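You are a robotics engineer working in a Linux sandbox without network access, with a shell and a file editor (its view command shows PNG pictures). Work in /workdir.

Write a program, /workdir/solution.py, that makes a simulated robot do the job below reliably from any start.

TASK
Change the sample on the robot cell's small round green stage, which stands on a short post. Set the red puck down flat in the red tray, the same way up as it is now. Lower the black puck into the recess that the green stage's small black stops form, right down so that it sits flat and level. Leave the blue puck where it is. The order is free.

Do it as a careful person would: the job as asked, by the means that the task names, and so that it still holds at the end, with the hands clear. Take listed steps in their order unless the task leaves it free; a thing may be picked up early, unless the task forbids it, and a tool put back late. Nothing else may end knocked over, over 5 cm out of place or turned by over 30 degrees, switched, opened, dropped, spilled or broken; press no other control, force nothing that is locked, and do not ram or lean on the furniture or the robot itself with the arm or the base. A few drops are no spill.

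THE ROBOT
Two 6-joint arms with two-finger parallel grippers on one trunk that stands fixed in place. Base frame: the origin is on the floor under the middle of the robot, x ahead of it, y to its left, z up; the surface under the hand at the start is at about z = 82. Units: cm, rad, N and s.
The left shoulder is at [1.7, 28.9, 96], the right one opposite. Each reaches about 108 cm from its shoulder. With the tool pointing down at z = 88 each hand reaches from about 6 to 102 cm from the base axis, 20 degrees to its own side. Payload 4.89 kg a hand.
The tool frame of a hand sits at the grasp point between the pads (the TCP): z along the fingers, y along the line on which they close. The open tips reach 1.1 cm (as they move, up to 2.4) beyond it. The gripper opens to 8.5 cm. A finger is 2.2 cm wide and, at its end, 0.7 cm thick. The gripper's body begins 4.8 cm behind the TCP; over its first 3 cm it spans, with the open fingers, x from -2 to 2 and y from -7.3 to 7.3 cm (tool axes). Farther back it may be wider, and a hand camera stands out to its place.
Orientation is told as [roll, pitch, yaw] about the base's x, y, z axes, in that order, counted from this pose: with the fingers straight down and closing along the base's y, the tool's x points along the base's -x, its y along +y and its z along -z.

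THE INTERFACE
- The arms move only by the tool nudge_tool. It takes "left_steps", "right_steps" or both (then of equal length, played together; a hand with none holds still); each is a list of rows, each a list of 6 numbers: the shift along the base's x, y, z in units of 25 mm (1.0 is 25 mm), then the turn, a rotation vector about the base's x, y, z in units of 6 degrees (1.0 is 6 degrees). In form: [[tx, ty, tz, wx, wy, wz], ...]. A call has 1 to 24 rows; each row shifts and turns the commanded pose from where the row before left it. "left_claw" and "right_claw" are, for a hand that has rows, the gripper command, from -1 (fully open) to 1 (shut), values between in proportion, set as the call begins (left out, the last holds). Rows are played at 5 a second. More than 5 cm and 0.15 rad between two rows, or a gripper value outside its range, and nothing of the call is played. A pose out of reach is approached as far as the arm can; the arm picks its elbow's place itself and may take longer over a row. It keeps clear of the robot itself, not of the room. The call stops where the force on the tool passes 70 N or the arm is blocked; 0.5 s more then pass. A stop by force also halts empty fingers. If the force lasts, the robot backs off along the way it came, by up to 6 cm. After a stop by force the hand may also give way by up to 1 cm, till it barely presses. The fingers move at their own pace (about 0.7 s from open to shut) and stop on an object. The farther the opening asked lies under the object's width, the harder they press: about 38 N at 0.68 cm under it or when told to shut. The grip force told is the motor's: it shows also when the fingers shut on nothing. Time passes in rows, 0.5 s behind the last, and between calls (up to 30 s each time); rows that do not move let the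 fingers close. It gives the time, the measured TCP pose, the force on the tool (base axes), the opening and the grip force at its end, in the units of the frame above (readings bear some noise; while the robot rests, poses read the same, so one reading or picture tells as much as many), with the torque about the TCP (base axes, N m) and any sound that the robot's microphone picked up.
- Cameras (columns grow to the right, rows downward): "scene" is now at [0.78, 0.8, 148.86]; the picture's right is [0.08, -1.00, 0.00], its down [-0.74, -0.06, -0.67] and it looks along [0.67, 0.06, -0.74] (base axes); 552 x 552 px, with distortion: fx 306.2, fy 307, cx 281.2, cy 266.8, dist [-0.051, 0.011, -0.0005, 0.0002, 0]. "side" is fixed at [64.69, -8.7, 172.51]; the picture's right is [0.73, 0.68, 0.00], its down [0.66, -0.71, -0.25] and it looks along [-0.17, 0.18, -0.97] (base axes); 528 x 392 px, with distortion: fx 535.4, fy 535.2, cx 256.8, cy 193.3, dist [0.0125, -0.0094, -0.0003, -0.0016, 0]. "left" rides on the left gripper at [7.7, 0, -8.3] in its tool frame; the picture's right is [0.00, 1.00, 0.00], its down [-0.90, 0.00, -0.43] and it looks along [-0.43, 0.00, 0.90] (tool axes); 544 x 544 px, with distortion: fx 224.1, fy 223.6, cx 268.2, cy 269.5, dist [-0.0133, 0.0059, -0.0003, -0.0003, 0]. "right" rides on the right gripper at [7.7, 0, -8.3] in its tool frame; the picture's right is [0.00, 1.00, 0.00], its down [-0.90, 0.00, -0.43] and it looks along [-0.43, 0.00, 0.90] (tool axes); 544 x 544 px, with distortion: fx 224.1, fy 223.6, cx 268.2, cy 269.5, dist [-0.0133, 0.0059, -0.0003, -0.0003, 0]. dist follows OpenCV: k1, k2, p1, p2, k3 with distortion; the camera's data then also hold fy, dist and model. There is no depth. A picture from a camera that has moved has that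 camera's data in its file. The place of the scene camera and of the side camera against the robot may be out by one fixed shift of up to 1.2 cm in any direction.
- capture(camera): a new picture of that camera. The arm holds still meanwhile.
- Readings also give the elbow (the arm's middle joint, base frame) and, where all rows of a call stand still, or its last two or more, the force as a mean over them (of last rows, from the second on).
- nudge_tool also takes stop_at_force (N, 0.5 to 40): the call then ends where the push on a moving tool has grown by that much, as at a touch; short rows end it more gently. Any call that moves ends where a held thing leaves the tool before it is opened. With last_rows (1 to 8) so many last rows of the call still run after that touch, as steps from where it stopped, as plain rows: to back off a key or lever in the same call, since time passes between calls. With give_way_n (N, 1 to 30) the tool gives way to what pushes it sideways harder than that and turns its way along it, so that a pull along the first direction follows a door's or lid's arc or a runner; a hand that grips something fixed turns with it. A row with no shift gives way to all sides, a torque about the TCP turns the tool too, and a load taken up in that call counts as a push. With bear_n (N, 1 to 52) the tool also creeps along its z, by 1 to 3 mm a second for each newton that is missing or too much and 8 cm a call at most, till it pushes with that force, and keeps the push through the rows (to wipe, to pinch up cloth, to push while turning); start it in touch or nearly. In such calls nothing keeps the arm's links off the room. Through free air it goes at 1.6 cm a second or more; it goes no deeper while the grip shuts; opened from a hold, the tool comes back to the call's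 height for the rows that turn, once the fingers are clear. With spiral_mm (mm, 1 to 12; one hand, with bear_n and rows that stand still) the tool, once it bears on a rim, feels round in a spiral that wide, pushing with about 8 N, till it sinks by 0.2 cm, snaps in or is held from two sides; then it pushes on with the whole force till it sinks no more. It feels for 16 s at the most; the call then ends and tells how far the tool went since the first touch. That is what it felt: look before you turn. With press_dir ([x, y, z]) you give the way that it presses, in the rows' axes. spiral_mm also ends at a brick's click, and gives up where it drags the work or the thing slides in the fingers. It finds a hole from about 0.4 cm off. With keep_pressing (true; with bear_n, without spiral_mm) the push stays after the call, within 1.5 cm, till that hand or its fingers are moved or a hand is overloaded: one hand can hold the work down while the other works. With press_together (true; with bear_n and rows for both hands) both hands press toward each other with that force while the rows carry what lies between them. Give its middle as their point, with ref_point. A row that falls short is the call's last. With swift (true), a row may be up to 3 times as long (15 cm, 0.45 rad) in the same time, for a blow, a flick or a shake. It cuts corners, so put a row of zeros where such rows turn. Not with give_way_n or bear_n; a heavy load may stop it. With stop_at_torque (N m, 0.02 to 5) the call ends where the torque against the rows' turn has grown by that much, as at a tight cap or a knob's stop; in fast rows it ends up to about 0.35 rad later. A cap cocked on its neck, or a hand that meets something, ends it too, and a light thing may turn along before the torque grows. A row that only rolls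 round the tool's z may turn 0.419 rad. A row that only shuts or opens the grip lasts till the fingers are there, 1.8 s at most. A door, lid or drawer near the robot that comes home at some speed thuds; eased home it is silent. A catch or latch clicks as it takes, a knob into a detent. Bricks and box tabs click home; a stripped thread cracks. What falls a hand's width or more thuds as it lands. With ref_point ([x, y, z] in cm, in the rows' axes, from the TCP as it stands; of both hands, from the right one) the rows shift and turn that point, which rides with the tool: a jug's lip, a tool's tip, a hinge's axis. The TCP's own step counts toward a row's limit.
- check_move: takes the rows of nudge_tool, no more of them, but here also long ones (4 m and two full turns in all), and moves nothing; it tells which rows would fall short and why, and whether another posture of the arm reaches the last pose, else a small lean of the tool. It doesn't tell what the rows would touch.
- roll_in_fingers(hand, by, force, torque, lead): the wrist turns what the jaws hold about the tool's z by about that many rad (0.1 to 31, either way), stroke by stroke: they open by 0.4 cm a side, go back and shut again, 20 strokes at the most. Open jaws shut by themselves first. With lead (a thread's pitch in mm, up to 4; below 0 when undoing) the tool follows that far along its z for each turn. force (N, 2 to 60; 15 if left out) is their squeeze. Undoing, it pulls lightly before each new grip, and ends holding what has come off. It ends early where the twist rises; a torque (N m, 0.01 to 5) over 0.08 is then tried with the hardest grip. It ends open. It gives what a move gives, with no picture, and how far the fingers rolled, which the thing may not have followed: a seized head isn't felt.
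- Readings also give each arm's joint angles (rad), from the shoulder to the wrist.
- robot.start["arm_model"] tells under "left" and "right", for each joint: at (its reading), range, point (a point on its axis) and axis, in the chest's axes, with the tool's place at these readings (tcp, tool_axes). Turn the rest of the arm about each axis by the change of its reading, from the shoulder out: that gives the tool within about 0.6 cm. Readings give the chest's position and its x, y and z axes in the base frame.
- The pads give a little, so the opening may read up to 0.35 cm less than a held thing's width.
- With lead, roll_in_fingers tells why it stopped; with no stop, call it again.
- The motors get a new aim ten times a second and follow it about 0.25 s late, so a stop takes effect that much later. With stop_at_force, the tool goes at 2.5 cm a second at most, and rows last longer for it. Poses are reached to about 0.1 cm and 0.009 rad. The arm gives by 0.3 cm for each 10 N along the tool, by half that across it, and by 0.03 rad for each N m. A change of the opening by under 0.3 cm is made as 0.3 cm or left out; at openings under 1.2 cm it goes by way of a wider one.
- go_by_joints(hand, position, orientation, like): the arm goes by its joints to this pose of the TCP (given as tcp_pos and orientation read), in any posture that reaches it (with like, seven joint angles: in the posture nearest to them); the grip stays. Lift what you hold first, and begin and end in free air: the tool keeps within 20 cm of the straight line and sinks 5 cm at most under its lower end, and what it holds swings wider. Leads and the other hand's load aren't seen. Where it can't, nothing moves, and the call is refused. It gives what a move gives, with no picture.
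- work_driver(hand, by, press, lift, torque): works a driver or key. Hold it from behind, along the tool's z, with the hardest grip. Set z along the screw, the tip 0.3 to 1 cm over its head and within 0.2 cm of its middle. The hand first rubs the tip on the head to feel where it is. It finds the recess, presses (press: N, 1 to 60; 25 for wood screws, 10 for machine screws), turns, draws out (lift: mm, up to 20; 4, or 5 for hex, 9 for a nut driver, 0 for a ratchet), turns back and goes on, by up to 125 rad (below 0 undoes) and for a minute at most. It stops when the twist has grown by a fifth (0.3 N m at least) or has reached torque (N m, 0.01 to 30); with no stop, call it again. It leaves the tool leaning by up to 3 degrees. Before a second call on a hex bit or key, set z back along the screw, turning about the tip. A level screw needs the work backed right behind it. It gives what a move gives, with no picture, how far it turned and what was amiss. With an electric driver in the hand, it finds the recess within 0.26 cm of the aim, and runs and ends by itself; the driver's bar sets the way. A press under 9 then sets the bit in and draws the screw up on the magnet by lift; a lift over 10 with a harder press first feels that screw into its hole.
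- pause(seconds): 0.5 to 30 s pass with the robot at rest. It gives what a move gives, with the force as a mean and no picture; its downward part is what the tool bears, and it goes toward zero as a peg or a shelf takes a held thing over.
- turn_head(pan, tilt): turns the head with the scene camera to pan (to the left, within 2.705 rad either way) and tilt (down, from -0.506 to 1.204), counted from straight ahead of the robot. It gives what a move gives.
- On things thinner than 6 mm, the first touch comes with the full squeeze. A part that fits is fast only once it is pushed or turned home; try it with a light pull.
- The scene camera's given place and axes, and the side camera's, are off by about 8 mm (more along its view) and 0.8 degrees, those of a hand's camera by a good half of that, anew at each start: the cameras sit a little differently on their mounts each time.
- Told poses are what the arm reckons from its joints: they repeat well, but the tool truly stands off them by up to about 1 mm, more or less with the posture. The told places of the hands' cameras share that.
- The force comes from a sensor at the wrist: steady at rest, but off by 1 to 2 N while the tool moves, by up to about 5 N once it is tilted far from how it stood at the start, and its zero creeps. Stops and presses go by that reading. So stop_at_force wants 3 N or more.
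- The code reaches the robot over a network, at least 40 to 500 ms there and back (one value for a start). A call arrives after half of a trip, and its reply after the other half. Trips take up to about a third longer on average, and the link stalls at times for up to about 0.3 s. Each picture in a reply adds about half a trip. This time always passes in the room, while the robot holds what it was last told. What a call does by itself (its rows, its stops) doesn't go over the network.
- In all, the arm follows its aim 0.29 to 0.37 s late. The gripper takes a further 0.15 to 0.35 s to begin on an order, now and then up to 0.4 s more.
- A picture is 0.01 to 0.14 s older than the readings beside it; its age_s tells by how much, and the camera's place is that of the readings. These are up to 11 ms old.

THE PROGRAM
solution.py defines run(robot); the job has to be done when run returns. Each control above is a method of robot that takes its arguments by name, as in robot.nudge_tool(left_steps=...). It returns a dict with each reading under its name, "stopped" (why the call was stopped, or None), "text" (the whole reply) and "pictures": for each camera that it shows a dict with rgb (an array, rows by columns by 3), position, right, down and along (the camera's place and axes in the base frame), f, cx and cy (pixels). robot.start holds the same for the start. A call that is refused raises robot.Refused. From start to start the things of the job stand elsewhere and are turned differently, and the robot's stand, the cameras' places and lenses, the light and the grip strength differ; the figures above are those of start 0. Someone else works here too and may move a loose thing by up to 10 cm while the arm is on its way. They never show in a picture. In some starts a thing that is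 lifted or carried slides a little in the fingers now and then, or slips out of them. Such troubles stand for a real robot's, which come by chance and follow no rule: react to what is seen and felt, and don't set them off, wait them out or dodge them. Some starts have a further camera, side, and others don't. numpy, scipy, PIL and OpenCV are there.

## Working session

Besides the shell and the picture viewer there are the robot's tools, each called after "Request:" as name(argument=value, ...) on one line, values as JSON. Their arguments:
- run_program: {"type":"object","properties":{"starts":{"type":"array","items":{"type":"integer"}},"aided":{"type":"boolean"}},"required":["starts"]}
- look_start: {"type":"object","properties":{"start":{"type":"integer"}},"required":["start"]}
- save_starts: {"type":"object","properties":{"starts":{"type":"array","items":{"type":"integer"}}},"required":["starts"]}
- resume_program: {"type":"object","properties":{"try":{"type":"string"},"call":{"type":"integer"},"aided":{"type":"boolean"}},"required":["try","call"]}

Start 0 reads:
clock: 0.0
left_tcp_pos: [45.01, 14.91, 120.15]
left_orientation: [0.0, -0.002, -0.002]
left_force: [0.0, 0.0, 0.0]
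left_ft_torque: [0.0, 0.0, 0.0]
left_grip_width: 8.51
left_grasp_force: 0.0
left_joint angles: [0.321, -0.075, 0.0, 1.494, 1.419, 1.571, 0.319]
left_elbow: [2.69, 42.3, 138.41]
right_tcp_pos: [53.1, -17.96, 111.43]
right_orientation: [0.0, 0.0, 0.0]
right_force: [0.0, 0.0, 0.0]
right_ft_torque: [0.0, 0.0, 0.0]
right_grip_width: 8.51
right_grasp_force: 0.1
right_joint angles: [0.216, 0.049, 0.0, 1.593, 1.642, 1.571, 0.216]
right_elbow: [7.89, -40.9, 138.39]
chest position: [0.0, -0.01, 96.0]
chest axes: [[1.0, -0.0003, 0.0], [0.0003, 1.0, 0.0], [0.0, 0.0, 1.0]]
head pan, tilt: [0.086, 0.833]
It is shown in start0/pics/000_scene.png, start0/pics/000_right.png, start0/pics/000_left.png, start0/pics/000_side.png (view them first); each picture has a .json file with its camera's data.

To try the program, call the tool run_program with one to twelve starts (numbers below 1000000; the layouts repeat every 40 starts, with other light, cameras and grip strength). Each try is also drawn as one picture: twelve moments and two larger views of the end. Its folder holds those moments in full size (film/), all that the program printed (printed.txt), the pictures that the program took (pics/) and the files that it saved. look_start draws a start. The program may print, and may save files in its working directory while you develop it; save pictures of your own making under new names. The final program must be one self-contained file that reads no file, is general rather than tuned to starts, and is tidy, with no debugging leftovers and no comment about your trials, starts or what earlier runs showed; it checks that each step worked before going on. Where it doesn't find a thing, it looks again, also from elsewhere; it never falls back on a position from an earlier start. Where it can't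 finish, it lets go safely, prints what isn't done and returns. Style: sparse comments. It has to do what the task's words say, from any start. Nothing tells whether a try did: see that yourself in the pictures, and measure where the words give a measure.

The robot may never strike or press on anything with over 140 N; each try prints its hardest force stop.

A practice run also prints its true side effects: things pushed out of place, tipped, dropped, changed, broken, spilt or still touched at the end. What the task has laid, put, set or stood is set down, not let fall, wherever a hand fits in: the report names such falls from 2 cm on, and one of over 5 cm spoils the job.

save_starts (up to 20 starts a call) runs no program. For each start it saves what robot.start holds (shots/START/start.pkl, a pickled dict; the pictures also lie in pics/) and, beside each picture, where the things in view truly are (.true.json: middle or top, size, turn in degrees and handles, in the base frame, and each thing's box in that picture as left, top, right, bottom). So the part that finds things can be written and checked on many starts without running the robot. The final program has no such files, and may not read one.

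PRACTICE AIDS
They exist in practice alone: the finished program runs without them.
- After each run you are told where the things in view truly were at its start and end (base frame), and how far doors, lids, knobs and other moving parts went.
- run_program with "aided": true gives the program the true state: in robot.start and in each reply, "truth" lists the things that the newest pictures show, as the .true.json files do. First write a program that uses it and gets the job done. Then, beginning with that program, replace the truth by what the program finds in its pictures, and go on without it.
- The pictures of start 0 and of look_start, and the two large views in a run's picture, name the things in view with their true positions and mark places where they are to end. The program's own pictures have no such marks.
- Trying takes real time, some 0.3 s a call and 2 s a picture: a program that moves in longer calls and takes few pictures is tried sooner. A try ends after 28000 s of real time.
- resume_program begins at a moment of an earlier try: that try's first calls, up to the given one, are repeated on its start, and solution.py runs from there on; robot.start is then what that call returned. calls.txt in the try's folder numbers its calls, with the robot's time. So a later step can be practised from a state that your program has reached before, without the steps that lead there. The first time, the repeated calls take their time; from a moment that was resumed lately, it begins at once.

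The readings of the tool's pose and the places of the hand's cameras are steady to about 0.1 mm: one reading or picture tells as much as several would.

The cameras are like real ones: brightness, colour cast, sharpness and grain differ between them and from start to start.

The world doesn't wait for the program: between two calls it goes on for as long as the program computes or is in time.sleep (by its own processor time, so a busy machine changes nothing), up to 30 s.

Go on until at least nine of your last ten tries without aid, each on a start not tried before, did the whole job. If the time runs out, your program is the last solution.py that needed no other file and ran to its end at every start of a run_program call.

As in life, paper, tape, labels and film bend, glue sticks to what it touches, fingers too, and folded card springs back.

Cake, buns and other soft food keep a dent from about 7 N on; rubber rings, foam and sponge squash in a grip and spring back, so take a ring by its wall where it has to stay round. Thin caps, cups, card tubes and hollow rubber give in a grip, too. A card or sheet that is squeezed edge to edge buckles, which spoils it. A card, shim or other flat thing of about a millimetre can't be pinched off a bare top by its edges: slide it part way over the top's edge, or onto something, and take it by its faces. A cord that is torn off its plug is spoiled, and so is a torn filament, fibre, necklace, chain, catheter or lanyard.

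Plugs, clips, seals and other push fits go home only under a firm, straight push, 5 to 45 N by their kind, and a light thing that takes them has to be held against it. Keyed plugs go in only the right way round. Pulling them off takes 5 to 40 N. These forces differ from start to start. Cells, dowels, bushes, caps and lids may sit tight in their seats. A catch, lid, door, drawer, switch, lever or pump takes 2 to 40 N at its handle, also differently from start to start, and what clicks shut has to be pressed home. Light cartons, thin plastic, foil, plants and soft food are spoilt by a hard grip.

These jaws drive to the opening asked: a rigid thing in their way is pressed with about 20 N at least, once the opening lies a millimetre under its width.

```bash
cd /workdir; ls -laR . | head -50; cat start0/pics/*.json; nproc; free -g
```

```text
.:
total 16
drwxr-xr-x  4 agent agent 4096 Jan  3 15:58 .
drwxr-xr-x 22 root  root  4096 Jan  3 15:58 ..
drwxr-xr-x  2 agent agent 4096 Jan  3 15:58 pics
drwxr-xr-x  3 agent agent 4096 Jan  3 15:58 start0

./pics:
total 8
drwxr-xr-x 2 agent agent 4096 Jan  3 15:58 .
drwxr-xr-x 4 agent agent 4096 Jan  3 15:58 ..

./start0:
total 12
drwxr-xr-x 3 agent agent 4096 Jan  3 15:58 .
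drwxr-xr-x 4 agent agent 4096 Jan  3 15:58 ..
drwxr-xr-x 2 agent agent 4096 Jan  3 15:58 pics

./start0/pics:
total 1592
drwxr-xr-x 2 agent agent   4096 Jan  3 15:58 .
drwxr-xr-x 3 agent agent   4096 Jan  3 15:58 ..
-rw-r--r-- 1 agent agent    274 Jan  1  1970 000_left.json
-rw-r--r-- 1 agent agent 470955 Jan  1  1970 000_left.png
-rw-r--r-- 1 agent agent    273 Jan  1  1970 000_right.json
-rw-r--r-- 1 agent agent 369676 Jan  1  1970 000_right.png
-rw-r--r-- 1 agent agent    269 Jan  1  1970 000_scene.json
-rw-r--r-- 1 agent agent 441606 Jan  1  1970 000_scene.png
-rw-r--r-- 1 agent agent    274 Jan  1  1970 000_side.json
-rw-r--r-- 1 agent agent 317802 Jan  1  1970 000_side.png
{"position": [37.29, 15.02, 128.56], "right": [0.0009, 1.0, 0.0003], "down": [0.9023, -0.0009, 0.4312], "along": [0.4312, -0.0002, -0.9023], "f": 224.1, "cx": 268.2, "cy": 269.5, "fy": 223.6, "dist": [-0.0133, 0.0059, -0.0003, -0.0003, 0], "model": "radial", "age_s": 0.024}{"position": [45.38, -17.96, 119.7], "right": [0.0009, 1.0, 0.0008], "down": [0.9029, -0.0012, 0.4298], "along": [0.4298, 0.0003, -0.9029], "f": 224.1, "cx": 268.2, "cy": 269.5, "fy": 223.6, "dist": [-0.0133, 0.0059, -0.0003, -0.0003, 0], "model": "radial", "age_s": 0.038}{"position": [0.78, 0.8, 148.86], "right": [0.0847, -0.9964, 0.0], "down": [-0.7372, -0.0626, -0.6727], "along": [0.6703, 0.057, -0.7399], "f": 306.2, "cx": 281.2, "cy": 266.8, "fy": 307.0, "dist": [-0.051, 0.011, -0.0005, 0.0002, 0], "model": "radial", "age_s": 0.036}{"position": [64.69, -8.7, 172.51], "right": [0.7295, 0.6839, 0.0], "down": [0.6623, -0.7065, -0.2493], "along": [-0.1705, 0.1819, -0.9684], "f": 535.4, "cx": 256.8, "cy": 193.3, "fy": 535.2, "dist": [0.0125, -0.0094, -0.0003, -0.0016, 0], "model": "radial", "age_s": 0.075}2
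               total        used        free      shared  buff/cache   available
Mem:               3           0           3           0           0           3
Swap:              0           0           0
```

View /workdir/start0/pics/000_scene.png

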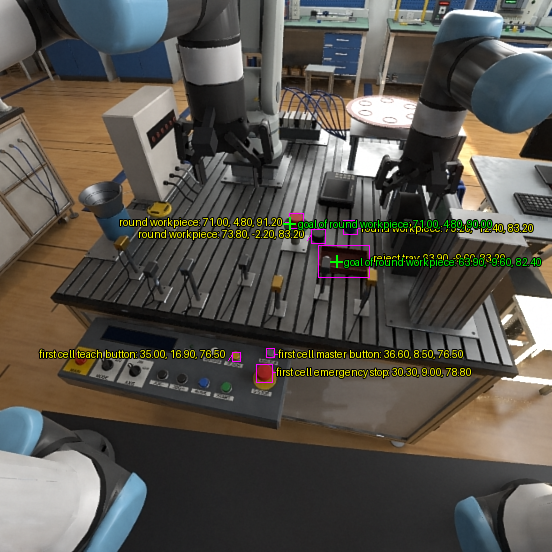

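View /workdir/start0/pics/000_right.png

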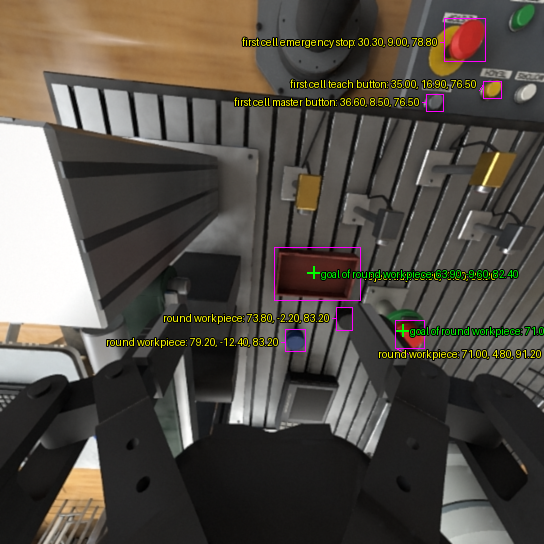

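View /workdir/start0/pics/000_left.png

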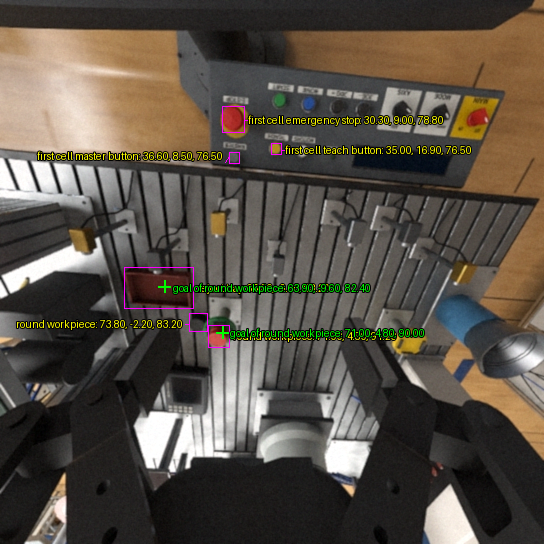

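View /workdir/start0/pics/000_side.png

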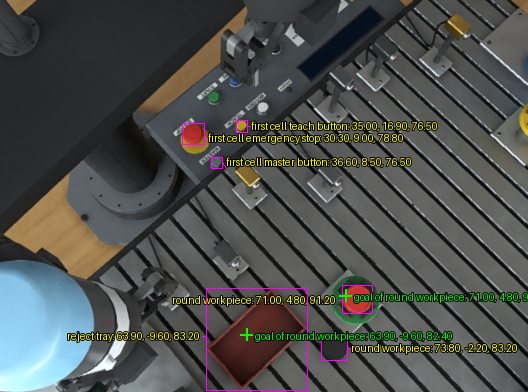

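Request:
save_starts(starts=[0,1,2,3,4,5,6,7,8,9,10,11,12,13,14,15,16,17,18,19])

```text
shots/0: start.pkl, pics/000_scene.true.json, pics/000_right.true.json, pics/000_left.true.json, pics/000_side.true.json
shots/1: start.pkl, pics/000_scene.true.json, pics/000_right.true.json, pics/000_left.true.json, pics/000_side.true.json
shots/2: start.pkl, pics/000_scene.true.json, pics/000_right.true.json, pics/000_left.true.json, pics/000_side.true.json
shots/3: start.pkl, pics/000_scene.true.json, pics/000_right.true.json, pics/000_left.true.json, pics/000_side.true.json
shots/4: start.pkl, pics/000_scene.true.json, pics/000_right.true.json, pics/000_left.true.json, pics/000_side.true.json
shots/5: start.pkl, pics/000_scene.true.json, pics/000_right.true.json, pics/000_left.true.json, pics/000_side.true.json
shots/6: start.pkl, pics/000_scene.true.json, pics/000_right.true.json, pics/000_left.true.json, pics/000_side.true.json
shots/7: start.pkl, pics/000_scene.true.json, pics/000_right.true.json, pics/000_left.true.json, pics/000_side.true.json
shots/8: start.pkl, pics/000_scene.true.json, pics/000_right.true.json, pics/000_left.true.json, pics/000_side.true.json
shots/9: start.pkl, pics/000_scene.true.json, pics/000_right.true.json, pics/000_left.true.json, pics/000_side.true.json
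shots/10: start.pkl, pics/000_scene.true.json, pics/000_right.true.json, pics/000_left.true.json, pics/000_side.true.json
shots/11: start.pkl, pics/000_scene.true.json, pics/000_right.true.json, pics/000_left.true.json, pics/000_side.true.json
shots/12: start.pkl, pics/000_scene.true.json, pics/000_right.true.json, pics/000_left.true.json, pics/000_side.true.json
shots/13: start.pkl, pics/000_scene.true.json, pics/000_right.true.json, pics/000_left.true.json, pics/000_side.true.json
shots/14: start.pkl, pics/000_scene.true.json, pics/000_right.true.json, pics/000_left.true.json, pics/000_side.true.json
shots/15: start.pkl, pics/000_scene.true.json, pics/000_right.true.json, pics/000_left.true.json, pics/000_side.true.json
shots/16: start.pkl, pics/000_scene.true.json, pics/000_right.true.json, pics/000_left.true.json, pics/000_side.true.json
shots/17: start.pkl, pics/000_scene.true.json, pics/000_right.true.json, pics/000_left.true.json, pics/000_side.true.json
shots/18: start.pkl, pics/000_scene.true.json, pics/000_right.true.json, pics/000_left.true.json, pics/000_side.true.json
shots/19: start.pkl, pics/000_scene.true.json, pics/000_right.true.json, pics/000_left.true.json, pics/000_side.true.json
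```

```bash
cd /workdir; ls -R shots/0 shots/1; cat shots/0/pics/000_scene.true.json; python3 -c "
import pickle
d=pickle.load(open('shots/0/start.pkl','rb'))
for k,v in d.items():
    if k=='pictures':
        for c,p in v.items(): print(c,{a:(b if a!='rgb' else b.shape) for a,b in p.items()})
    else: print(k,repr(v))
"; python3 -c "import cv2,scipy,numpy,sys;print(cv2.__version__,scipy.__version__,numpy.__version__,sys.version)"; pip list 2>/dev/null
```

```text
shots/0:
pics
start.pkl

shots/0/pics:
000_left.json
000_left.png
000_left.true.json
000_right.json
000_right.png
000_right.true.json
000_scene.json
000_scene.png
000_scene.true.json
000_side.json
000_side.png
000_side.true.json

shots/1:
pics
start.pkl

shots/1/pics:
000_left.json
000_left.png
000_left.true.json
000_right.json
000_right.png
000_right.true.json
000_scene.json
000_scene.png
000_scene.true.json
000_side.json
000_side.png
000_side.true.json
{"time_s": 0.0, "things": [{"name": "round workpiece", "centre": [71.0, 4.8, 91.2], "size": [4.0, 4.0, 2.5], "yaw": -5.0, "tilt": 0, "foot_top_z": [90.0, 92.5], "box": [289, 213, 303, 228]}, {"name": "reject tray", "top": [63.9, -9.6, 82.4], "size": [13.0, 7.5], "yaw": 85.0}, {"name": "round workpiece", "centre": [73.8, -2.2, 83.2], "size": [4.0, 4.0, 2.5], "yaw": 18.0, "tilt": 0, "foot_top_z": [82.0, 84.5], "box": [311, 229, 325, 243]}, {"name": "first cell pick-up nest", "top": [71.0, 4.8, 90.0], "size": [4.6, 4.6], "yaw": -5.0}, {"name": "reject tray", "centre": [63.9, -9.6, 83.2], "size": [14.0, 8.5, 2.5], "yaw": 85.0, "tilt": 0, "foot_top_z": [82.0, 84.5], "box": [318, 245, 369, 277]}, {"name": "round workpiece", "centre": [79.2, -12.4, 83.2], "size": [4.0, 4.0, 2.5], "yaw": 20.0, "tilt": 0, "foot_top_z": [82.0, 84.5], "box": [343, 220, 357, 234]}, {"name":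 "first cell emergency stop", "centre": [30.3, 9.0, 78.8], "handles": [[30.3, 9.0, 79.4]], "moves": "slides", "axis": [0.0, 0.0, -1.0], "now": 0.0, "shut_open": [0.0, 1.0], "box": [256, 364, 272, 382]}, {"name": "first cell teach button", "centre": [35.0, 16.9, 76.5], "handles": [[35.0, 16.9, 77.0]], "moves": "slides", "axis": [0.0, 0.0, -1.0], "now": -0.0, "shut_open": [0.0, 0.4], "box": [232, 352, 240, 361]}, {"name": "first cell master button", "centre": [36.6, 8.5, 76.5], "handles": [[36.6, 8.5, 77.0]], "moves": "slides", "axis": [0.0, 0.0, -1.0], "now": -0.0, "shut_open": [0.0, 0.4], "box": [266, 348, 274, 357]}]}stopped None
text 'clock: 0.0\nleft_tcp_pos: [45.01, 14.91, 120.15]\nleft_orientation: [0.0, -0.002, -0.002]\nleft_force: [0.0, 0.0, 0.0]\nleft_ft_torque: [0.0, 0.0, 0.0]\nleft_grip_width: 8.51\nleft_grasp_force: 0.0\nleft_joint angles: [0.321, -0.075, 0.0, 1.494, 1.419, 1.571, 0.319]\nleft_elbow: [2.69, 42.3, 138.41]\nright_tcp_pos: [53.1, -17.96, 111.43]\nright_orientation: [0.0, 0.0, 0.0]\nright_force: [0.0, 0.0, 0.0]\nright_ft_torque: [0.0, 0.0, 0.0]\nright_grip_width: 8.51\nright_grasp_force: 0.1\nright_joint angles: [0.216, 0.049, 0.0, 1.593, 1.642, 1.571, 0.216]\nright_elbow: [7.89, -40.9, 138.39]\nchest position: [0.0, -0.01, 96.0]\nchest axes: [[1.0, -0.0003, 0.0], [0.0003, 1.0, 0.0], [0.0, 0.0, 1.0]]\nhead pan, tilt: [0.086, 0.833]'
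clock 0.0
left_tcp_pos [45.01, 14.91, 120.15]
left_orientation [0.0, -0.002, -0.002]
left_force [0.0, 0.0, 0.0]
left_ft_torque [0.0, 0.0, 0.0]
left_grip_width 8.51
left_grasp_force 0.0
left_joint angles [0.321, -0.075, 0.0, 1.494, 1.419, 1.571, 0.319]
left_elbow [2.69, 42.3, 138.41]
right_tcp_pos [53.1, -17.96, 111.43]
right_orientation [0.0, 0.0, 0.0]
right_force [0.0, 0.0, 0.0]
right_ft_torque [0.0, 0.0, 0.0]
right_grip_width 8.51
right_grasp_force 0.1
right_joint angles [0.216, 0.049, 0.0, 1.593, 1.642, 1.571, 0.216]
right_elbow [7.89, -40.9, 138.39]
chest position [0.0, -0.01, 96.0]
chest axes [[1.0, -0.0003, 0.0], [0.0003, 1.0, 0.0], [0.0, 0.0, 1.0]]
head pan, tilt [0.086, 0.833]
scene {'position': array([  0.78,   0.8 , 148.86]), 'right': array([ 0.0847, -0.9964,  0.    ]), 'down': array([-0.7372, -0.0626, -0.6727]), 'along': array([ 0.6703,  0.057 , -0.7399]), 'f': 306.2, 'cx': 281.2, 'cy': 266.8, 'fy': 307.0, 'dist': array([-0.051 ,  0.011 , -0.0005,  0.0002,  0.    ]), 'model': 'radial', 'age_s': 0.036, 'rgb': (552, 552, 3)}
right {'position': array([ 45.38, -17.96, 119.7 ]), 'right': array([9.e-04, 1.e+00, 8.e-04]), 'down': array([ 0.9029, -0.0012,  0.4298]), 'along': array([ 4.298e-01,  3.000e-04, -9.029e-01]), 'f': 224.1, 'cx': 268.2, 'cy': 269.5, 'fy': 223.6, 'dist': array([-0.0133,  0.0059, -0.0003, -0.0003,  0.    ]), 'model': 'radial', 'age_s': 0.038, 'rgb': (544, 544, 3)}
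left {'position': array([ 37.29,  15.02, 128.56]), 'right': array([9.e-04, 1.e+00, 3.e-04]), 'down': array([ 9.023e-01, -9.000e-04,  4.312e-01]), 'along': array([ 4.312e-01, -2.000e-04, -9.023e-01]), 'f': 224.1, 'cx': 268.2, 'cy': 269.5, 'fy': 223.6, 'dist': array([-0.0133,  0.0059, -0.0003, -0.0003,  0.    ]), 'model': 'radial', 'age_s': 0.024, 'rgb': (544, 544, 3)}
side {'position': array([ 64.69,  -8.7 , 172.51]), 'right': array([0.7295, 0.6839, 0.    ]), 'down': array([ 0.6623, -0.7065, -0.2493]), 'along': array([-0.1705,  0.1819, -0.9684]), 'f': 535.4, 'cx': 256.8, 'cy': 193.3, 'fy': 535.2, 'dist': array([ 0.0125, -0.0094, -0.0003, -0.0016,  0.    ]), 'model': 'radial', 'age_s': 0.075, 'rgb': (392, 528, 3)}
arm_model {'left': {'at': [0.32079, -0.07575, 0.0, 1.49418, 1.41948, 1.5708, 0.32009], 'range': [[-2.96706, 2.96706], [-1.65806, 1.95477], [0.0, 0.0], [0.03491, 2.86234], [-1.15192, 4.76475], [-2.96706, 2.96706], [-3.05433, 3.05433]], 'point': [[6.0, 42.0, 0.0], [1.65, 28.9, 0.0], [1.65, 28.9, 0.0], [2.73, 42.35, 42.38], [39.5, 30.14, 48.33], [35.49, 18.08, 48.33], [44.99, 14.93, 38.34]], 'axis': [[0.0, 0.0, -1.0], [0.3152, 0.949, 0.0], [0.0, 0.0, 0.0], [0.3152, 0.949, 0.0], [-0.3152, -0.949, 0.0], [0.949, -0.3152, 0.001], [-0.001, 0.0003, 1.0]], 'slides': [False, False, False, False, False, False, False], 'tcp': [45.01, 14.92, 24.13], 'tool_axes': [[-1.0, 0.0006, -0.001], [0.0006, 1.0, -0.0003], [0.001, -0.0003, -1.0]]}, 'right': {'at': [0.21607, 0.04869, 0.0, 1.59401, 1.64235, 1.5708, 0.21642], 'range': [[-2.96706, 2.96706], [-1.65806, 1.95477], [0.0, 0.0], [0.03491, 2.86234], [-1.15192, 4.76475], [-2.96706, 2.96706], [-3.05433, 3.05433]], 'point': [[6.0, -42.0, 0.0], [3.04, -28.52, 0.0], [3.04, -28.52, 0.0], [7.87, -40.87, 42.45], [46.06, -32.49, 39.63], [43.33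, -20.09, 39.63], [53.1, -17.94, 29.63]], 'axis': [[0.0, 0.0, 1.0], [-0.2144, 0.9767, 0.0], [0.0, 0.0, 0.0], [-0.2144, 0.9767, 0.0], [0.2144, -0.9767, 0.0], [-0.9767, -0.2144, 0.0003], [-0.0003, -0.0001, -1.0]], 'slides': [False, False, False, False, False, False, False], 'tcp': [53.09, -17.94, 15.43], 'tool_axes': [[-1.0, 0.0003, 0.0003], [0.0003, 1.0, -0.0001], [-0.0003, -0.0001, -1.0]]}}
4.12.0 1.16.1 2.3.5 3.13.15 (main, Aug  5 2026, 12:25:43) [GCC 15.3.0]
```

Request:
save_starts(starts=[20,21,22,23,24,25,26,27,28,29,30,31,32,33,34,35,36,37,38,39])

```text
shots/20: start.pkl, pics/000_scene.true.json, pics/000_right.true.json, pics/000_left.true.json, pics/000_side.true.json
shots/21: start.pkl, pics/000_scene.true.json, pics/000_right.true.json, pics/000_left.true.json, pics/000_side.true.json
shots/22: start.pkl, pics/000_scene.true.json, pics/000_right.true.json, pics/000_left.true.json, pics/000_side.true.json
shots/23: start.pkl, pics/000_scene.true.json, pics/000_right.true.json, pics/000_left.true.json, pics/000_side.true.json
shots/24: start.pkl, pics/000_scene.true.json, pics/000_right.true.json, pics/000_left.true.json, pics/000_side.true.json
shots/25: start.pkl, pics/000_scene.true.json, pics/000_right.true.json, pics/000_left.true.json, pics/000_side.true.json
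shots/26: start.pkl, pics/000_scene.true.json, pics/000_right.true.json, pics/000_left.true.json, pics/000_side.true.json
shots/27: start.pkl, pics/000_scene.true.json, pics/000_right.true.json, pics/000_left.true.json, pics/000_side.true.json
shots/28: start.pkl, pics/000_scene.true.json, pics/000_right.true.json, pics/000_left.true.json, pics/000_side.true.json
shots/29: start.pkl, pics/000_scene.true.json, pics/000_right.true.json, pics/000_left.true.json, pics/000_side.true.json
shots/30: start.pkl, pics/000_scene.true.json, pics/000_right.true.json, pics/000_left.true.json, pics/000_side.true.json
shots/31: start.pkl, pics/000_scene.true.json, pics/000_right.true.json, pics/000_left.true.json, pics/000_side.true.json
shots/32: start.pkl, pics/000_scene.true.json, pics/000_right.true.json, pics/000_left.true.json, pics/000_side.true.json
shots/33: start.pkl, pics/000_scene.true.json, pics/000_right.true.json, pics/000_left.true.json, pics/000_side.true.json
shots/34: start.pkl, pics/000_scene.true.json, pics/000_right.true.json, pics/000_left.true.json, pics/000_side.true.json
shots/35: start.pkl, pics/000_scene.true.json, pics/000_right.true.json, pics/000_left.true.json, pics/000_side.true.json
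shots/36: start.pkl, pics/000_scene.true.json, pics/000_right.true.json, pics/000_left.true.json, pics/000_side.true.json
shots/37: start.pkl, pics/000_scene.true.json, pics/000_right.true.json, pics/000_left.true.json, pics/000_side.true.json
shots/38: start.pkl, pics/000_scene.true.json, pics/000_right.true.json, pics/000_left.true.json, pics/000_side.true.json
shots/39: start.pkl, pics/000_scene.true.json, pics/000_right.true.json, pics/000_left.true.json, pics/000_side.true.json
```

```bash
cd /workdir; cat > lst.py <<'E'
import pickle,json,glob,sys,os
for s in sorted(int(x) for x in os.listdir('shots')):
    d=pickle.load(open(f'shots/{s}/start.pkl','rb'))
    th={}
    for f in glob.glob(f'shots/{s}/pics/*.true.json'):
        for t in json.load(open(f))['things']:
            if 'button' in t['name'] or 'stop' in t['name']: continue
            th[(t['name'],tuple(t.get('centre',t.get('top'))))]=t
    print(s,list(d['pictures']),d['left_tcp_pos'],d['right_tcp_pos'],d['head pan, tilt'],d['pictures']['scene']['position'],d['chest position'])
    for k,t in sorted(th.items()): print('    ',k,t['size'],t['yaw'])
E
python3 lst.py
```

```text
0 ['scene', 'right', 'left', 'side'] [45.01, 14.91, 120.15] [53.1, -17.96, 111.43] [0.086, 0.833] [  0.78   0.8  148.86] [0.0, -0.01, 96.0]
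     ('first cell pick-up nest', (71.0, 4.8, 90.0)) [4.6, 4.6] -5.0
     ('reject tray', (63.9, -9.6, 82.4)) [13.0, 7.5] 85.0
     ('reject tray', (63.9, -9.6, 83.2)) [14.0, 8.5, 2.5] 85.0
     ('round workpiece', (71.0, 4.8, 91.2)) [4.0, 4.0, 2.5] -5.0
     ('round workpiece', (73.8, -2.2, 83.2)) [4.0, 4.0, 2.5] 18.0
     ('round workpiece', (79.2, -12.4, 83.2)) [4.0, 4.0, 2.5] 20.0
1 ['scene', 'right', 'left', 'side'] [46.07, 11.3, 119.22] [48.86, -27.49, 116.21] [-0.052, 0.867] [  0.57  -0.48 148.54] [0.01, 0.02, 96.01]
     ('first cell pick-up nest', (73.2, 0.4, 90.0)) [4.6, 4.6] 1.0
     ('reject tray', (67.5, -14.5, 82.4)) [13.0, 7.5] 91.0
     ('reject tray', (67.5, -14.5, 83.2)) [14.0, 8.5, 2.5] 91.0
     ('round workpiece', (73.2, 0.4, 91.2)) [4.0, 4.0, 2.5] 1.0
     ('round workpiece', (83.9, -7.0, 83.2)) [4.0, 4.0, 2.5] 112.0
2 ['scene', 'right', 'left', 'side'] [51.47, 22.25, 121.62] [37.94, -8.0, 121.54] [0.087, 0.559] [  2.22   0.95 151.67] [-0.01, -0.02, 96.0]
     ('first cell pick-up nest', (72.3, 16.2, 90.0)) [4.6, 4.6] 3.0
     ('reject tray', (67.2, 1.0, 82.4)) [13.0, 7.5] 93.0
     ('round workpiece', (72.3, 16.2, 91.2)) [4.0, 4.0, 2.5] 3.0
     ('round workpiece', (87.7, -6.6, 83.2)) [4.0, 4.0, 2.5] 177.0
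3 ['scene', 'right', 'left', 'side'] [58.12, 26.75, 113.81] [49.02, -27.21, 115.6] [-0.129, 0.628] [  1.88  -1.36 150.92] [-0.01, 0.0, 96.0]
     ('first cell pick-up nest', (74.7, 7.0, 90.0)) [4.6, 4.6] 4.0Traceback (most recent call last):
  File "/workdir/lst.py", line 10, in <module>
    for k,t in sorted(th.items()): print('    ',k,t['size'],t['yaw'])
                                                  ~^^^^^^^^
KeyError: 'size'
```

```bash
cd /workdir; cat > lst.py <<'E'
import pickle,json,glob,sys,os
for s in sorted(int(x) for x in os.listdir('shots')):
    d=pickle.load(open(f'shots/{s}/start.pkl','rb'))
    th={}
    for f in glob.glob(f'shots/{s}/pics/*.true.json'):
        for t in json.load(open(f))['things']:
            if 'button' in t['name'] or 'stop' in t['name']: continue
            if t['name']=='reject tray' and 'centre' in t: continue
            if t['name']=='round workpiece' and t['centre'][2]>88: continue
            th[(t['name'][-9:],tuple(t.get('centre',t.get('top'))))]=t
    print(s,len(d['pictures']),[round(x) for x in d['left_tcp_pos']],[round(x) for x in d['right_tcp_pos']],d['head pan, tilt'], ' | '.join(f"{k[0]} {k[1]} {t.get('size') if k[0]!='workpiece' or t['size']!=[4,4,2.5] else ''} {t.get('yaw')}" for k,t in sorted(th.items())))
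E
python3 lst.py
```

```text
0 4 [45, 15, 120] [53, -18, 111] [0.086, 0.833] ject tray (63.9, -9.6, 82.4) [13.0, 7.5] 85.0 | k-up nest (71.0, 4.8, 90.0) [4.6, 4.6] -5.0 | workpiece (73.8, -2.2, 83.2)  18.0 | workpiece (79.2, -12.4, 83.2)  20.0
1 4 [46, 11, 119] [49, -27, 116] [-0.052, 0.867] ject tray (67.5, -14.5, 82.4) [13.0, 7.5] 91.0 | k-up nest (73.2, 0.4, 90.0) [4.6, 4.6] 1.0 | workpiece (83.9, -7.0, 83.2)  112.0
2 4 [51, 22, 122] [38, -8, 122] [0.087, 0.559] ject tray (67.2, 1.0, 82.4) [13.0, 7.5] 93.0 | k-up nest (72.3, 16.2, 90.0) [4.6, 4.6] 3.0 | workpiece (87.7, -6.6, 83.2)  177.0
3 4 [58, 27, 114] [49, -27, 116] [-0.129, 0.628] bot wrist (84.6, 29.3, 143.0) None None | ject tray (69.8, -8.2, 82.4) [13.0, 7.5] 94.0 | k-up nest (74.7, 7.0, 90.0) [4.6, 4.6] 4.0 | workpiece (81.3, -16.7, 83.2)  126.0
4 4 [62, 26, 113] [51, -23, 118] [0.099, 0.939] bot wrist (83.0, 25.5, 143.0) None None | ject tray (69.0, -12.3, 82.4) [13.0, 7.5] 95.0 | k-up nest (73.6, 3.1, 90.0) [4.6, 4.6] 5.0 | workpiece (85.4, -4.6, 83.2)  72.0
5 4 [52, 20, 114] [51, -23, 120] [0.134, 0.763] bot wrist (82.0, 28.3, 143.0) None None | ject tray (67.4, -9.3, 82.4) [13.0, 7.5] 94.0 | k-up nest (72.3, 6.0, 90.0) [4.6, 4.6] 4.0 | workpiece (84.5, -1.7, 83.2)  -61.0
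6 4 [47, 7, 117] [49, -27, 119] [-0.143, 0.785] ject tray (66.7, -22.9, 82.4) [13.0, 7.5] 85.0 | k-up nest (73.7, -8.5, 90.0) [4.6, 4.6] -5.0 | workpiece (76.2, -16.3, 83.2)  -24.0
7 4 [54, 14, 115] [60, -28, 116] [-0.138, 0.679] bot wrist (84.5, 22.3, 143.0) None None | ject tray (65.8, -13.4, 82.4) [13.0, 7.5] 87.0 | k-up nest (72.3, 1.2, 90.0) [4.6, 4.6] -3.0 | workpiece (80.8, -23.3, 83.2)  -169.0 | workpiece (81.2, -15.6, 83.2)  22.0
8 4 [52, 22, 121] [45, -14, 120] [0.112, 0.738] ject tray (70.7, -1.6, 82.4) [13.0, 7.5] 44.0 | k-up nest (85.5, 4.6, 90.0) [4.6, 4.6] -46.0 | workpiece (82.8, -6.7, 83.2)  145.0
9 4 [55, 12, 115] [53, -48, 113] [-0.07, 0.698] bot wrist (85.5, 8.9, 143.0) None None | ject tray (65.4, -26.0, 82.4) [13.0, 7.5] 85.0 | k-up nest (72.5, -11.7, 90.0) [4.6, 4.6] -5.0 | workpiece (74.5, -21.6, 83.2)  -11.0 | workpiece (80.7, -28.8, 83.2)  20.0
10 4 [51, 22, 113] [51, -23, 116] [-0.096, 0.794] bot wrist (81.2, 25.4, 143.0) None None | ject tray (66.5, -12.2, 82.4) [13.0, 7.5] 94.0 | k-up nest (71.4, 3.1, 90.0) [4.6, 4.6] 4.0 | workpiece (75.5, -9.4, 83.2)  -71.0
11 4 [54, 16, 114] [48, -29, 119] [0.044, 0.665] bot wrist (87.2, 21.3, 143.0) None None | ject tray (74.2, -16.9, 82.4) [13.0, 7.5] 96.0 | k-up nest (78.4, -1.5, 90.0) [4.6, 4.6] 6.0 | workpiece (83.5, -7.9, 83.2)  -92.0
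12 4 [45, 16, 121] [48, -30, 111] [0.012, 0.538] ject tray (73.3, -18.9, 82.4) [13.0, 7.5] 94.0 | k-up nest (78.0, -3.6, 90.0) [4.6, 4.6] 4.0 | workpiece (88.8, -10.5, 83.2)  -131.0
13 4 [55, 25, 116] [52, -21, 119] [0.173, 0.88] bot wrist (83.8, 38.4, 143.0) None None | ject tray (68.6, 1.1, 82.4) [13.0, 7.5] 93.0 | k-up nest (73.7, 16.2, 90.0) [4.6, 4.6] 3.0 | workpiece (90.6, -6.0, 83.2)  -36.0
14 4 [59, 21, 112] [49, -27, 113] [0.014, 0.841] bot wrist (84.5, 22.3, 143.0) None None | ject tray (65.8, -13.4, 82.4) [13.0, 7.5] 88.0 | k-up nest (72.3, 1.2, 90.0) [4.6, 4.6] -2.0 | workpiece (81.3, -15.6, 83.2)  23.0 | workpiece (82.0, -22.8, 83.2)  -49.0
15 4 [60, 29, 114] [49, -26, 121] [-0.056, 0.628] bot wrist (85.6, 27.7, 143.0) None None | ject tray (72.7, -10.5, 82.4) [13.0, 7.5] 96.0 | k-up nest (76.8, 5.0, 90.0) [4.6, 4.6] 6.0 | workpiece (91.2, -0.1, 83.2)  -160.0
16 4 [51, 22, 116] [51, -22, 113] [-0.199, 0.583] bot wrist (82.5, 32.5, 143.0) None None | ject tray (69.2, -5.6, 82.4) [13.0, 7.5] 96.0 | k-up nest (73.5, 9.8, 90.0) [4.6, 4.6] 6.0 | workpiece (81.9, 1.0, 83.2)  98.0
17 4 [47, 8, 120] [50, -43, 119] [-0.407, 0.862] bot wrist (82.5, 10.5, 143.0) None None | ject tray (62.5, -24.5, 82.4) [13.0, 7.5] 85.0 | k-up nest (69.6, -10.1, 90.0) [4.6, 4.6] -5.0 | workpiece (73.5, -18.6, 83.2)  109.0
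18 4 [54, 15, 114] [52, -31, 120] [-0.187, 0.831] bot wrist (86.2, 20.4, 143.0) None None | ject tray (71.3, -17.1, 82.4) [13.0, 7.5] 93.0 | k-up nest (76.3, -1.9, 90.0) [4.6, 4.6] 3.0 | workpiece (84.9, -11.1, 83.2)  -59.0
19 4 [54, 17, 116] [57, -31, 115] [-0.37, 0.733] bot wrist (86.8, 15.9, 143.0) None None | ject tray (66.5, -19.0, 82.4) [13.0, 7.5] 85.0 | k-up nest (73.7, -4.6, 90.0) [4.6, 4.6] -5.0 | workpiece (74.5, -27.5, 83.2)  37.0 | workpiece (81.8, -21.8, 83.2)  20.0
20 4 [63, 24, 112] [51, -31, 116] [0.038, 0.632] bot wrist (83.1, 18.0, 143.0) None None | ject tray (63.4, -17.2, 82.4) [13.0, 7.5] 86.0 | k-up nest (70.3, -2.7, 90.0) [4.6, 4.6] -4.0 | workpiece (71.8, -15.3, 83.2)  -100.0 | workpiece (78.8, -19.8, 83.2)  21.0
21 4 [55, 13, 116] [49, -27, 120] [-0.145, 0.635] bot wrist (79.6, 19.4, 143.0) None None | ject tray (61.6, -16.7, 82.4) [13.0, 7.5] 89.0 | k-up nest (67.9, -1.9, 90.0) [4.6, 4.6] -1.0 | workpiece (74.3, -9.5, 83.2)  -63.0
22 4 [57, 33, 117] [54, -16, 118] [0.239, 0.801] bot wrist (81.5, 35.1, 143.0) None None | ject tray (61.4, 0.1, 82.4) [13.0, 7.5] 85.0 | k-up nest (68.5, 14.5, 90.0) [4.6, 4.6] -5.0 | workpiece (76.7, -2.7, 83.2)  20.0 | workpiece (79.2, 6.7, 83.2)  87.0
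23 4 [53, 18, 115] [56, -29, 113] [-0.103, 0.843] bot wrist (82.2, 18.1, 143.0) None None | ject tray (64.7, -18.2, 82.4) [13.0, 7.5] 89.0 | k-up nest (70.7, -3.3, 90.0) [4.6, 4.6] -1.0 | workpiece (77.7, -12.8, 83.2)  -133.0 | workpiece (80.2, -19.8, 83.2)  24.0
24 4 [51, 23, 115] [51, -24, 113] [-0.141, 0.75] bot wrist (79.7, 26.7, 143.0) None None | ject tray (63.5, -10.3, 82.4) [13.0, 7.5] 91.0 | k-up nest (69.0, 4.8, 90.0) [4.6, 4.6] 1.0 | workpiece (79.0, -11.4, 83.2)  26.0 | workpiece (79.0, -3.2, 83.2)  126.0
25 4 [52, 21, 112] [52, -20, 120] [-0.063, 0.815] bot wrist (81.1, 29.6, 143.0) None None | ject tray (64.6, -7.1, 82.4) [13.0, 7.5] 91.0 | k-up nest (70.2, 7.9, 90.0) [4.6, 4.6] 1.0 | workpiece (76.2, 1.3, 83.2)  69.0
26 4 [47, 8, 117] [51, -36, 118] [-0.096, 0.73] ject tray (64.7, -20.7, 82.4) [13.0, 7.5] 86.0 | k-up nest (71.5, -6.2, 90.0) [4.6, 4.6] -4.0 | workpiece (83.2, -15.1, 83.2)  -129.0
27 4 [52, 22, 112] [52, -22, 117] [0.171, 0.674] bot wrist (81.0, 32.8, 143.0) None None | ject tray (64.3, -3.9, 82.4) [13.0, 7.5] 91.0 | k-up nest (70.0, 11.1, 90.0) [4.6, 4.6] 1.0 | workpiece (74.1, 2.1, 83.2)  4.0
28 4 [52, 20, 114] [48, -29, 122] [-0.274, 0.855] bot wrist (81.7, 27.0, 143.0) None None | ject tray (65.8, -10.0, 82.4) [13.0, 7.5] 92.0 | k-up nest (71.2, 5.1, 90.0) [4.6, 4.6] 2.0 | workpiece (85.2, -17.7, 83.2)  -138.0
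29 4 [47, 7, 119] [55, -36, 119] [-0.284, 0.794] ject tray (65.0, -21.7, 82.4) [13.0, 7.5] 85.0 | k-up nest (72.3, -7.4, 90.0) [4.6, 4.6] -5.0 | workpiece (84.4, -16.9, 83.2)  19.0
30 4 [58, 30, 112] [45, -14, 122] [0.178, 0.698] bot wrist (89.1, 33.5, 143.0) None None | ject tray (67.8, -0.8, 82.4) [13.0, 7.5] 83.0 | k-up nest (75.4, 13.4, 90.0) [4.6, 4.6] -7.0 | workpiece (80.6, -10.8, 83.2)  -84.0
31 4 [55, 31, 114] [53, -18, 117] [-0.044, 0.82] bot wrist (87.6, 34.7, 143.0) None None | ject tray (69.7, -1.4, 82.4) [13.0, 7.5] 89.0 | k-up nest (75.9, 13.4, 90.0) [4.6, 4.6] -1.0 | workpiece (91.7, -10.0, 83.2)  60.0
32 4 [45, 13, 121] [50, -25, 114] [-0.394, 0.764] bot wrist (84.6, 16.2, 143.0) None None | ject tray (67.1, -20.2, 82.4) [13.0, 7.5] 90.0 | k-up nest (73.1, -5.3, 90.0) [4.6, 4.6] 0.0 | workpiece (76.2, -12.3, 83.2)  170.0
33 4 [58, 29, 116] [54, -14, 113] [-0.173, 0.815] bot wrist (83.0, 32.8, 143.0) None None | ject tray (62.7, -2.0, 82.4) [13.0, 7.5] 85.0 | k-up nest (69.9, 12.3, 90.0) [4.6, 4.6] -5.0 | workpiece (74.5, -10.6, 83.2)  86.0 | workpiece (78.0, -4.9, 83.2)  20.0
34 4 [53, 18, 112] [50, -25, 112] [-0.082, 0.867] bot wrist (81.4, 22.0, 143.0) None None | ject tray (64.7, -14.7, 82.4) [13.0, 7.5] 91.0 | k-up nest (70.4, 0.3, 90.0) [4.6, 4.6] 1.0 | workpiece (78.0, -8.3, 83.2)  -138.0 | workpiece (80.2, -16.0, 83.2)  26.0
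35 4 [52, 20, 111] [54, -17, 115] [-0.182, 0.588] ject tray (64.2, -1.8, 82.4) [13.0, 7.5] 85.0 | k-up nest (71.3, 12.5, 90.0) [4.6, 4.6] -5.0 | workpiece (74.0, -11.0, 83.2)  -30.0 | workpiece (79.5, -4.7, 83.2)  20.0
36 4 [54, 14, 112] [57, -42, 118] [-0.124, 0.901] bot wrist (85.1, 13.8, 143.0) None None | is switch (28.7, 25.4, 77.1) None None | ject tray (67.2, -22.4, 82.4) [13.0, 7.5] 89.0 | k-up nest (73.4, -7.6, 90.0) [4.6, 4.6] -1.0 | workpiece (82.8, -16.0, 83.2)  -127.0
37 4 [46, 9, 121] [50, -26, 116] [-0.351, 0.733] bot wrist (82.8, 19.5, 143.0) None None | ject tray (66.8, -17.5, 82.4) [13.0, 7.5] 92.0 | k-up nest (72.2, -2.4, 90.0) [4.6, 4.6] 2.0 | workpiece (80.7, -11.3, 83.2)  34.0
38 4 [60, 34, 113] [45, -15, 122] [-0.03, 0.548] bot wrist (84.8, 35.3, 143.0) None None | ject tray (71.7, -2.9, 82.4) [13.0, 7.5] 96.0 | k-up nest (76.0, 12.6, 90.0) [4.6, 4.6] 6.0 | workpiece (84.1, -10.4, 83.2)  142.0
39 4 [46, 12, 120] [50, -26, 112] [0.141, 0.597] bot wrist (81.4, 26.7, 143.0) None None | ject tray (66.6, -10.8, 82.4) [13.0, 7.5] 94.0 | k-up nest (71.5, 4.4, 90.0) [4.6, 4.6] 4.0 | workpiece (87.7, -18.2, 83.2)  128.0
```

```bash
cd /workdir; mkdir -p v; cat > mont.py <<'E'
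import sys,cv2,numpy as np
def mont(ims,cols,out,size=None):
    if size: ims=[cv2.resize(i,size,interpolation=cv2.INTER_AREA if i.shape[1]>size[0] else cv2.INTER_CUBIC) for i in ims]
    h=max(i.shape[0] for i in ims); w=max(i.shape[1] for i in ims)
    rows=(len(ims)+cols-1)//cols
    M=np.zeros((rows*h,cols*w,3),np.uint8)
    for k,i in enumerate(ims): M[k//cols*h:k//cols*h+i.shape[0],k%cols*w:k%cols*w+i.shape[1]]=i
    cv2.imwrite(out,M)
E
python3 -c "
from mont import *
import pickle
for cam in ['scene','side','right','left']:
  ims=[]
  for s in [1,2,3,4,6,8,13,15,31]:
    d=pickle.load(open(f'shots/{s}/start.pkl','rb'))
    i=d['pictures'][cam]['rgb'][...,::-1].copy(); cv2.putText(i,str(s),(5,25),0,1,(0,255,255),2); ims.append(i)
  mont(ims,3,f'v/m_{cam}.png')
"
```

```text
(no output)
```

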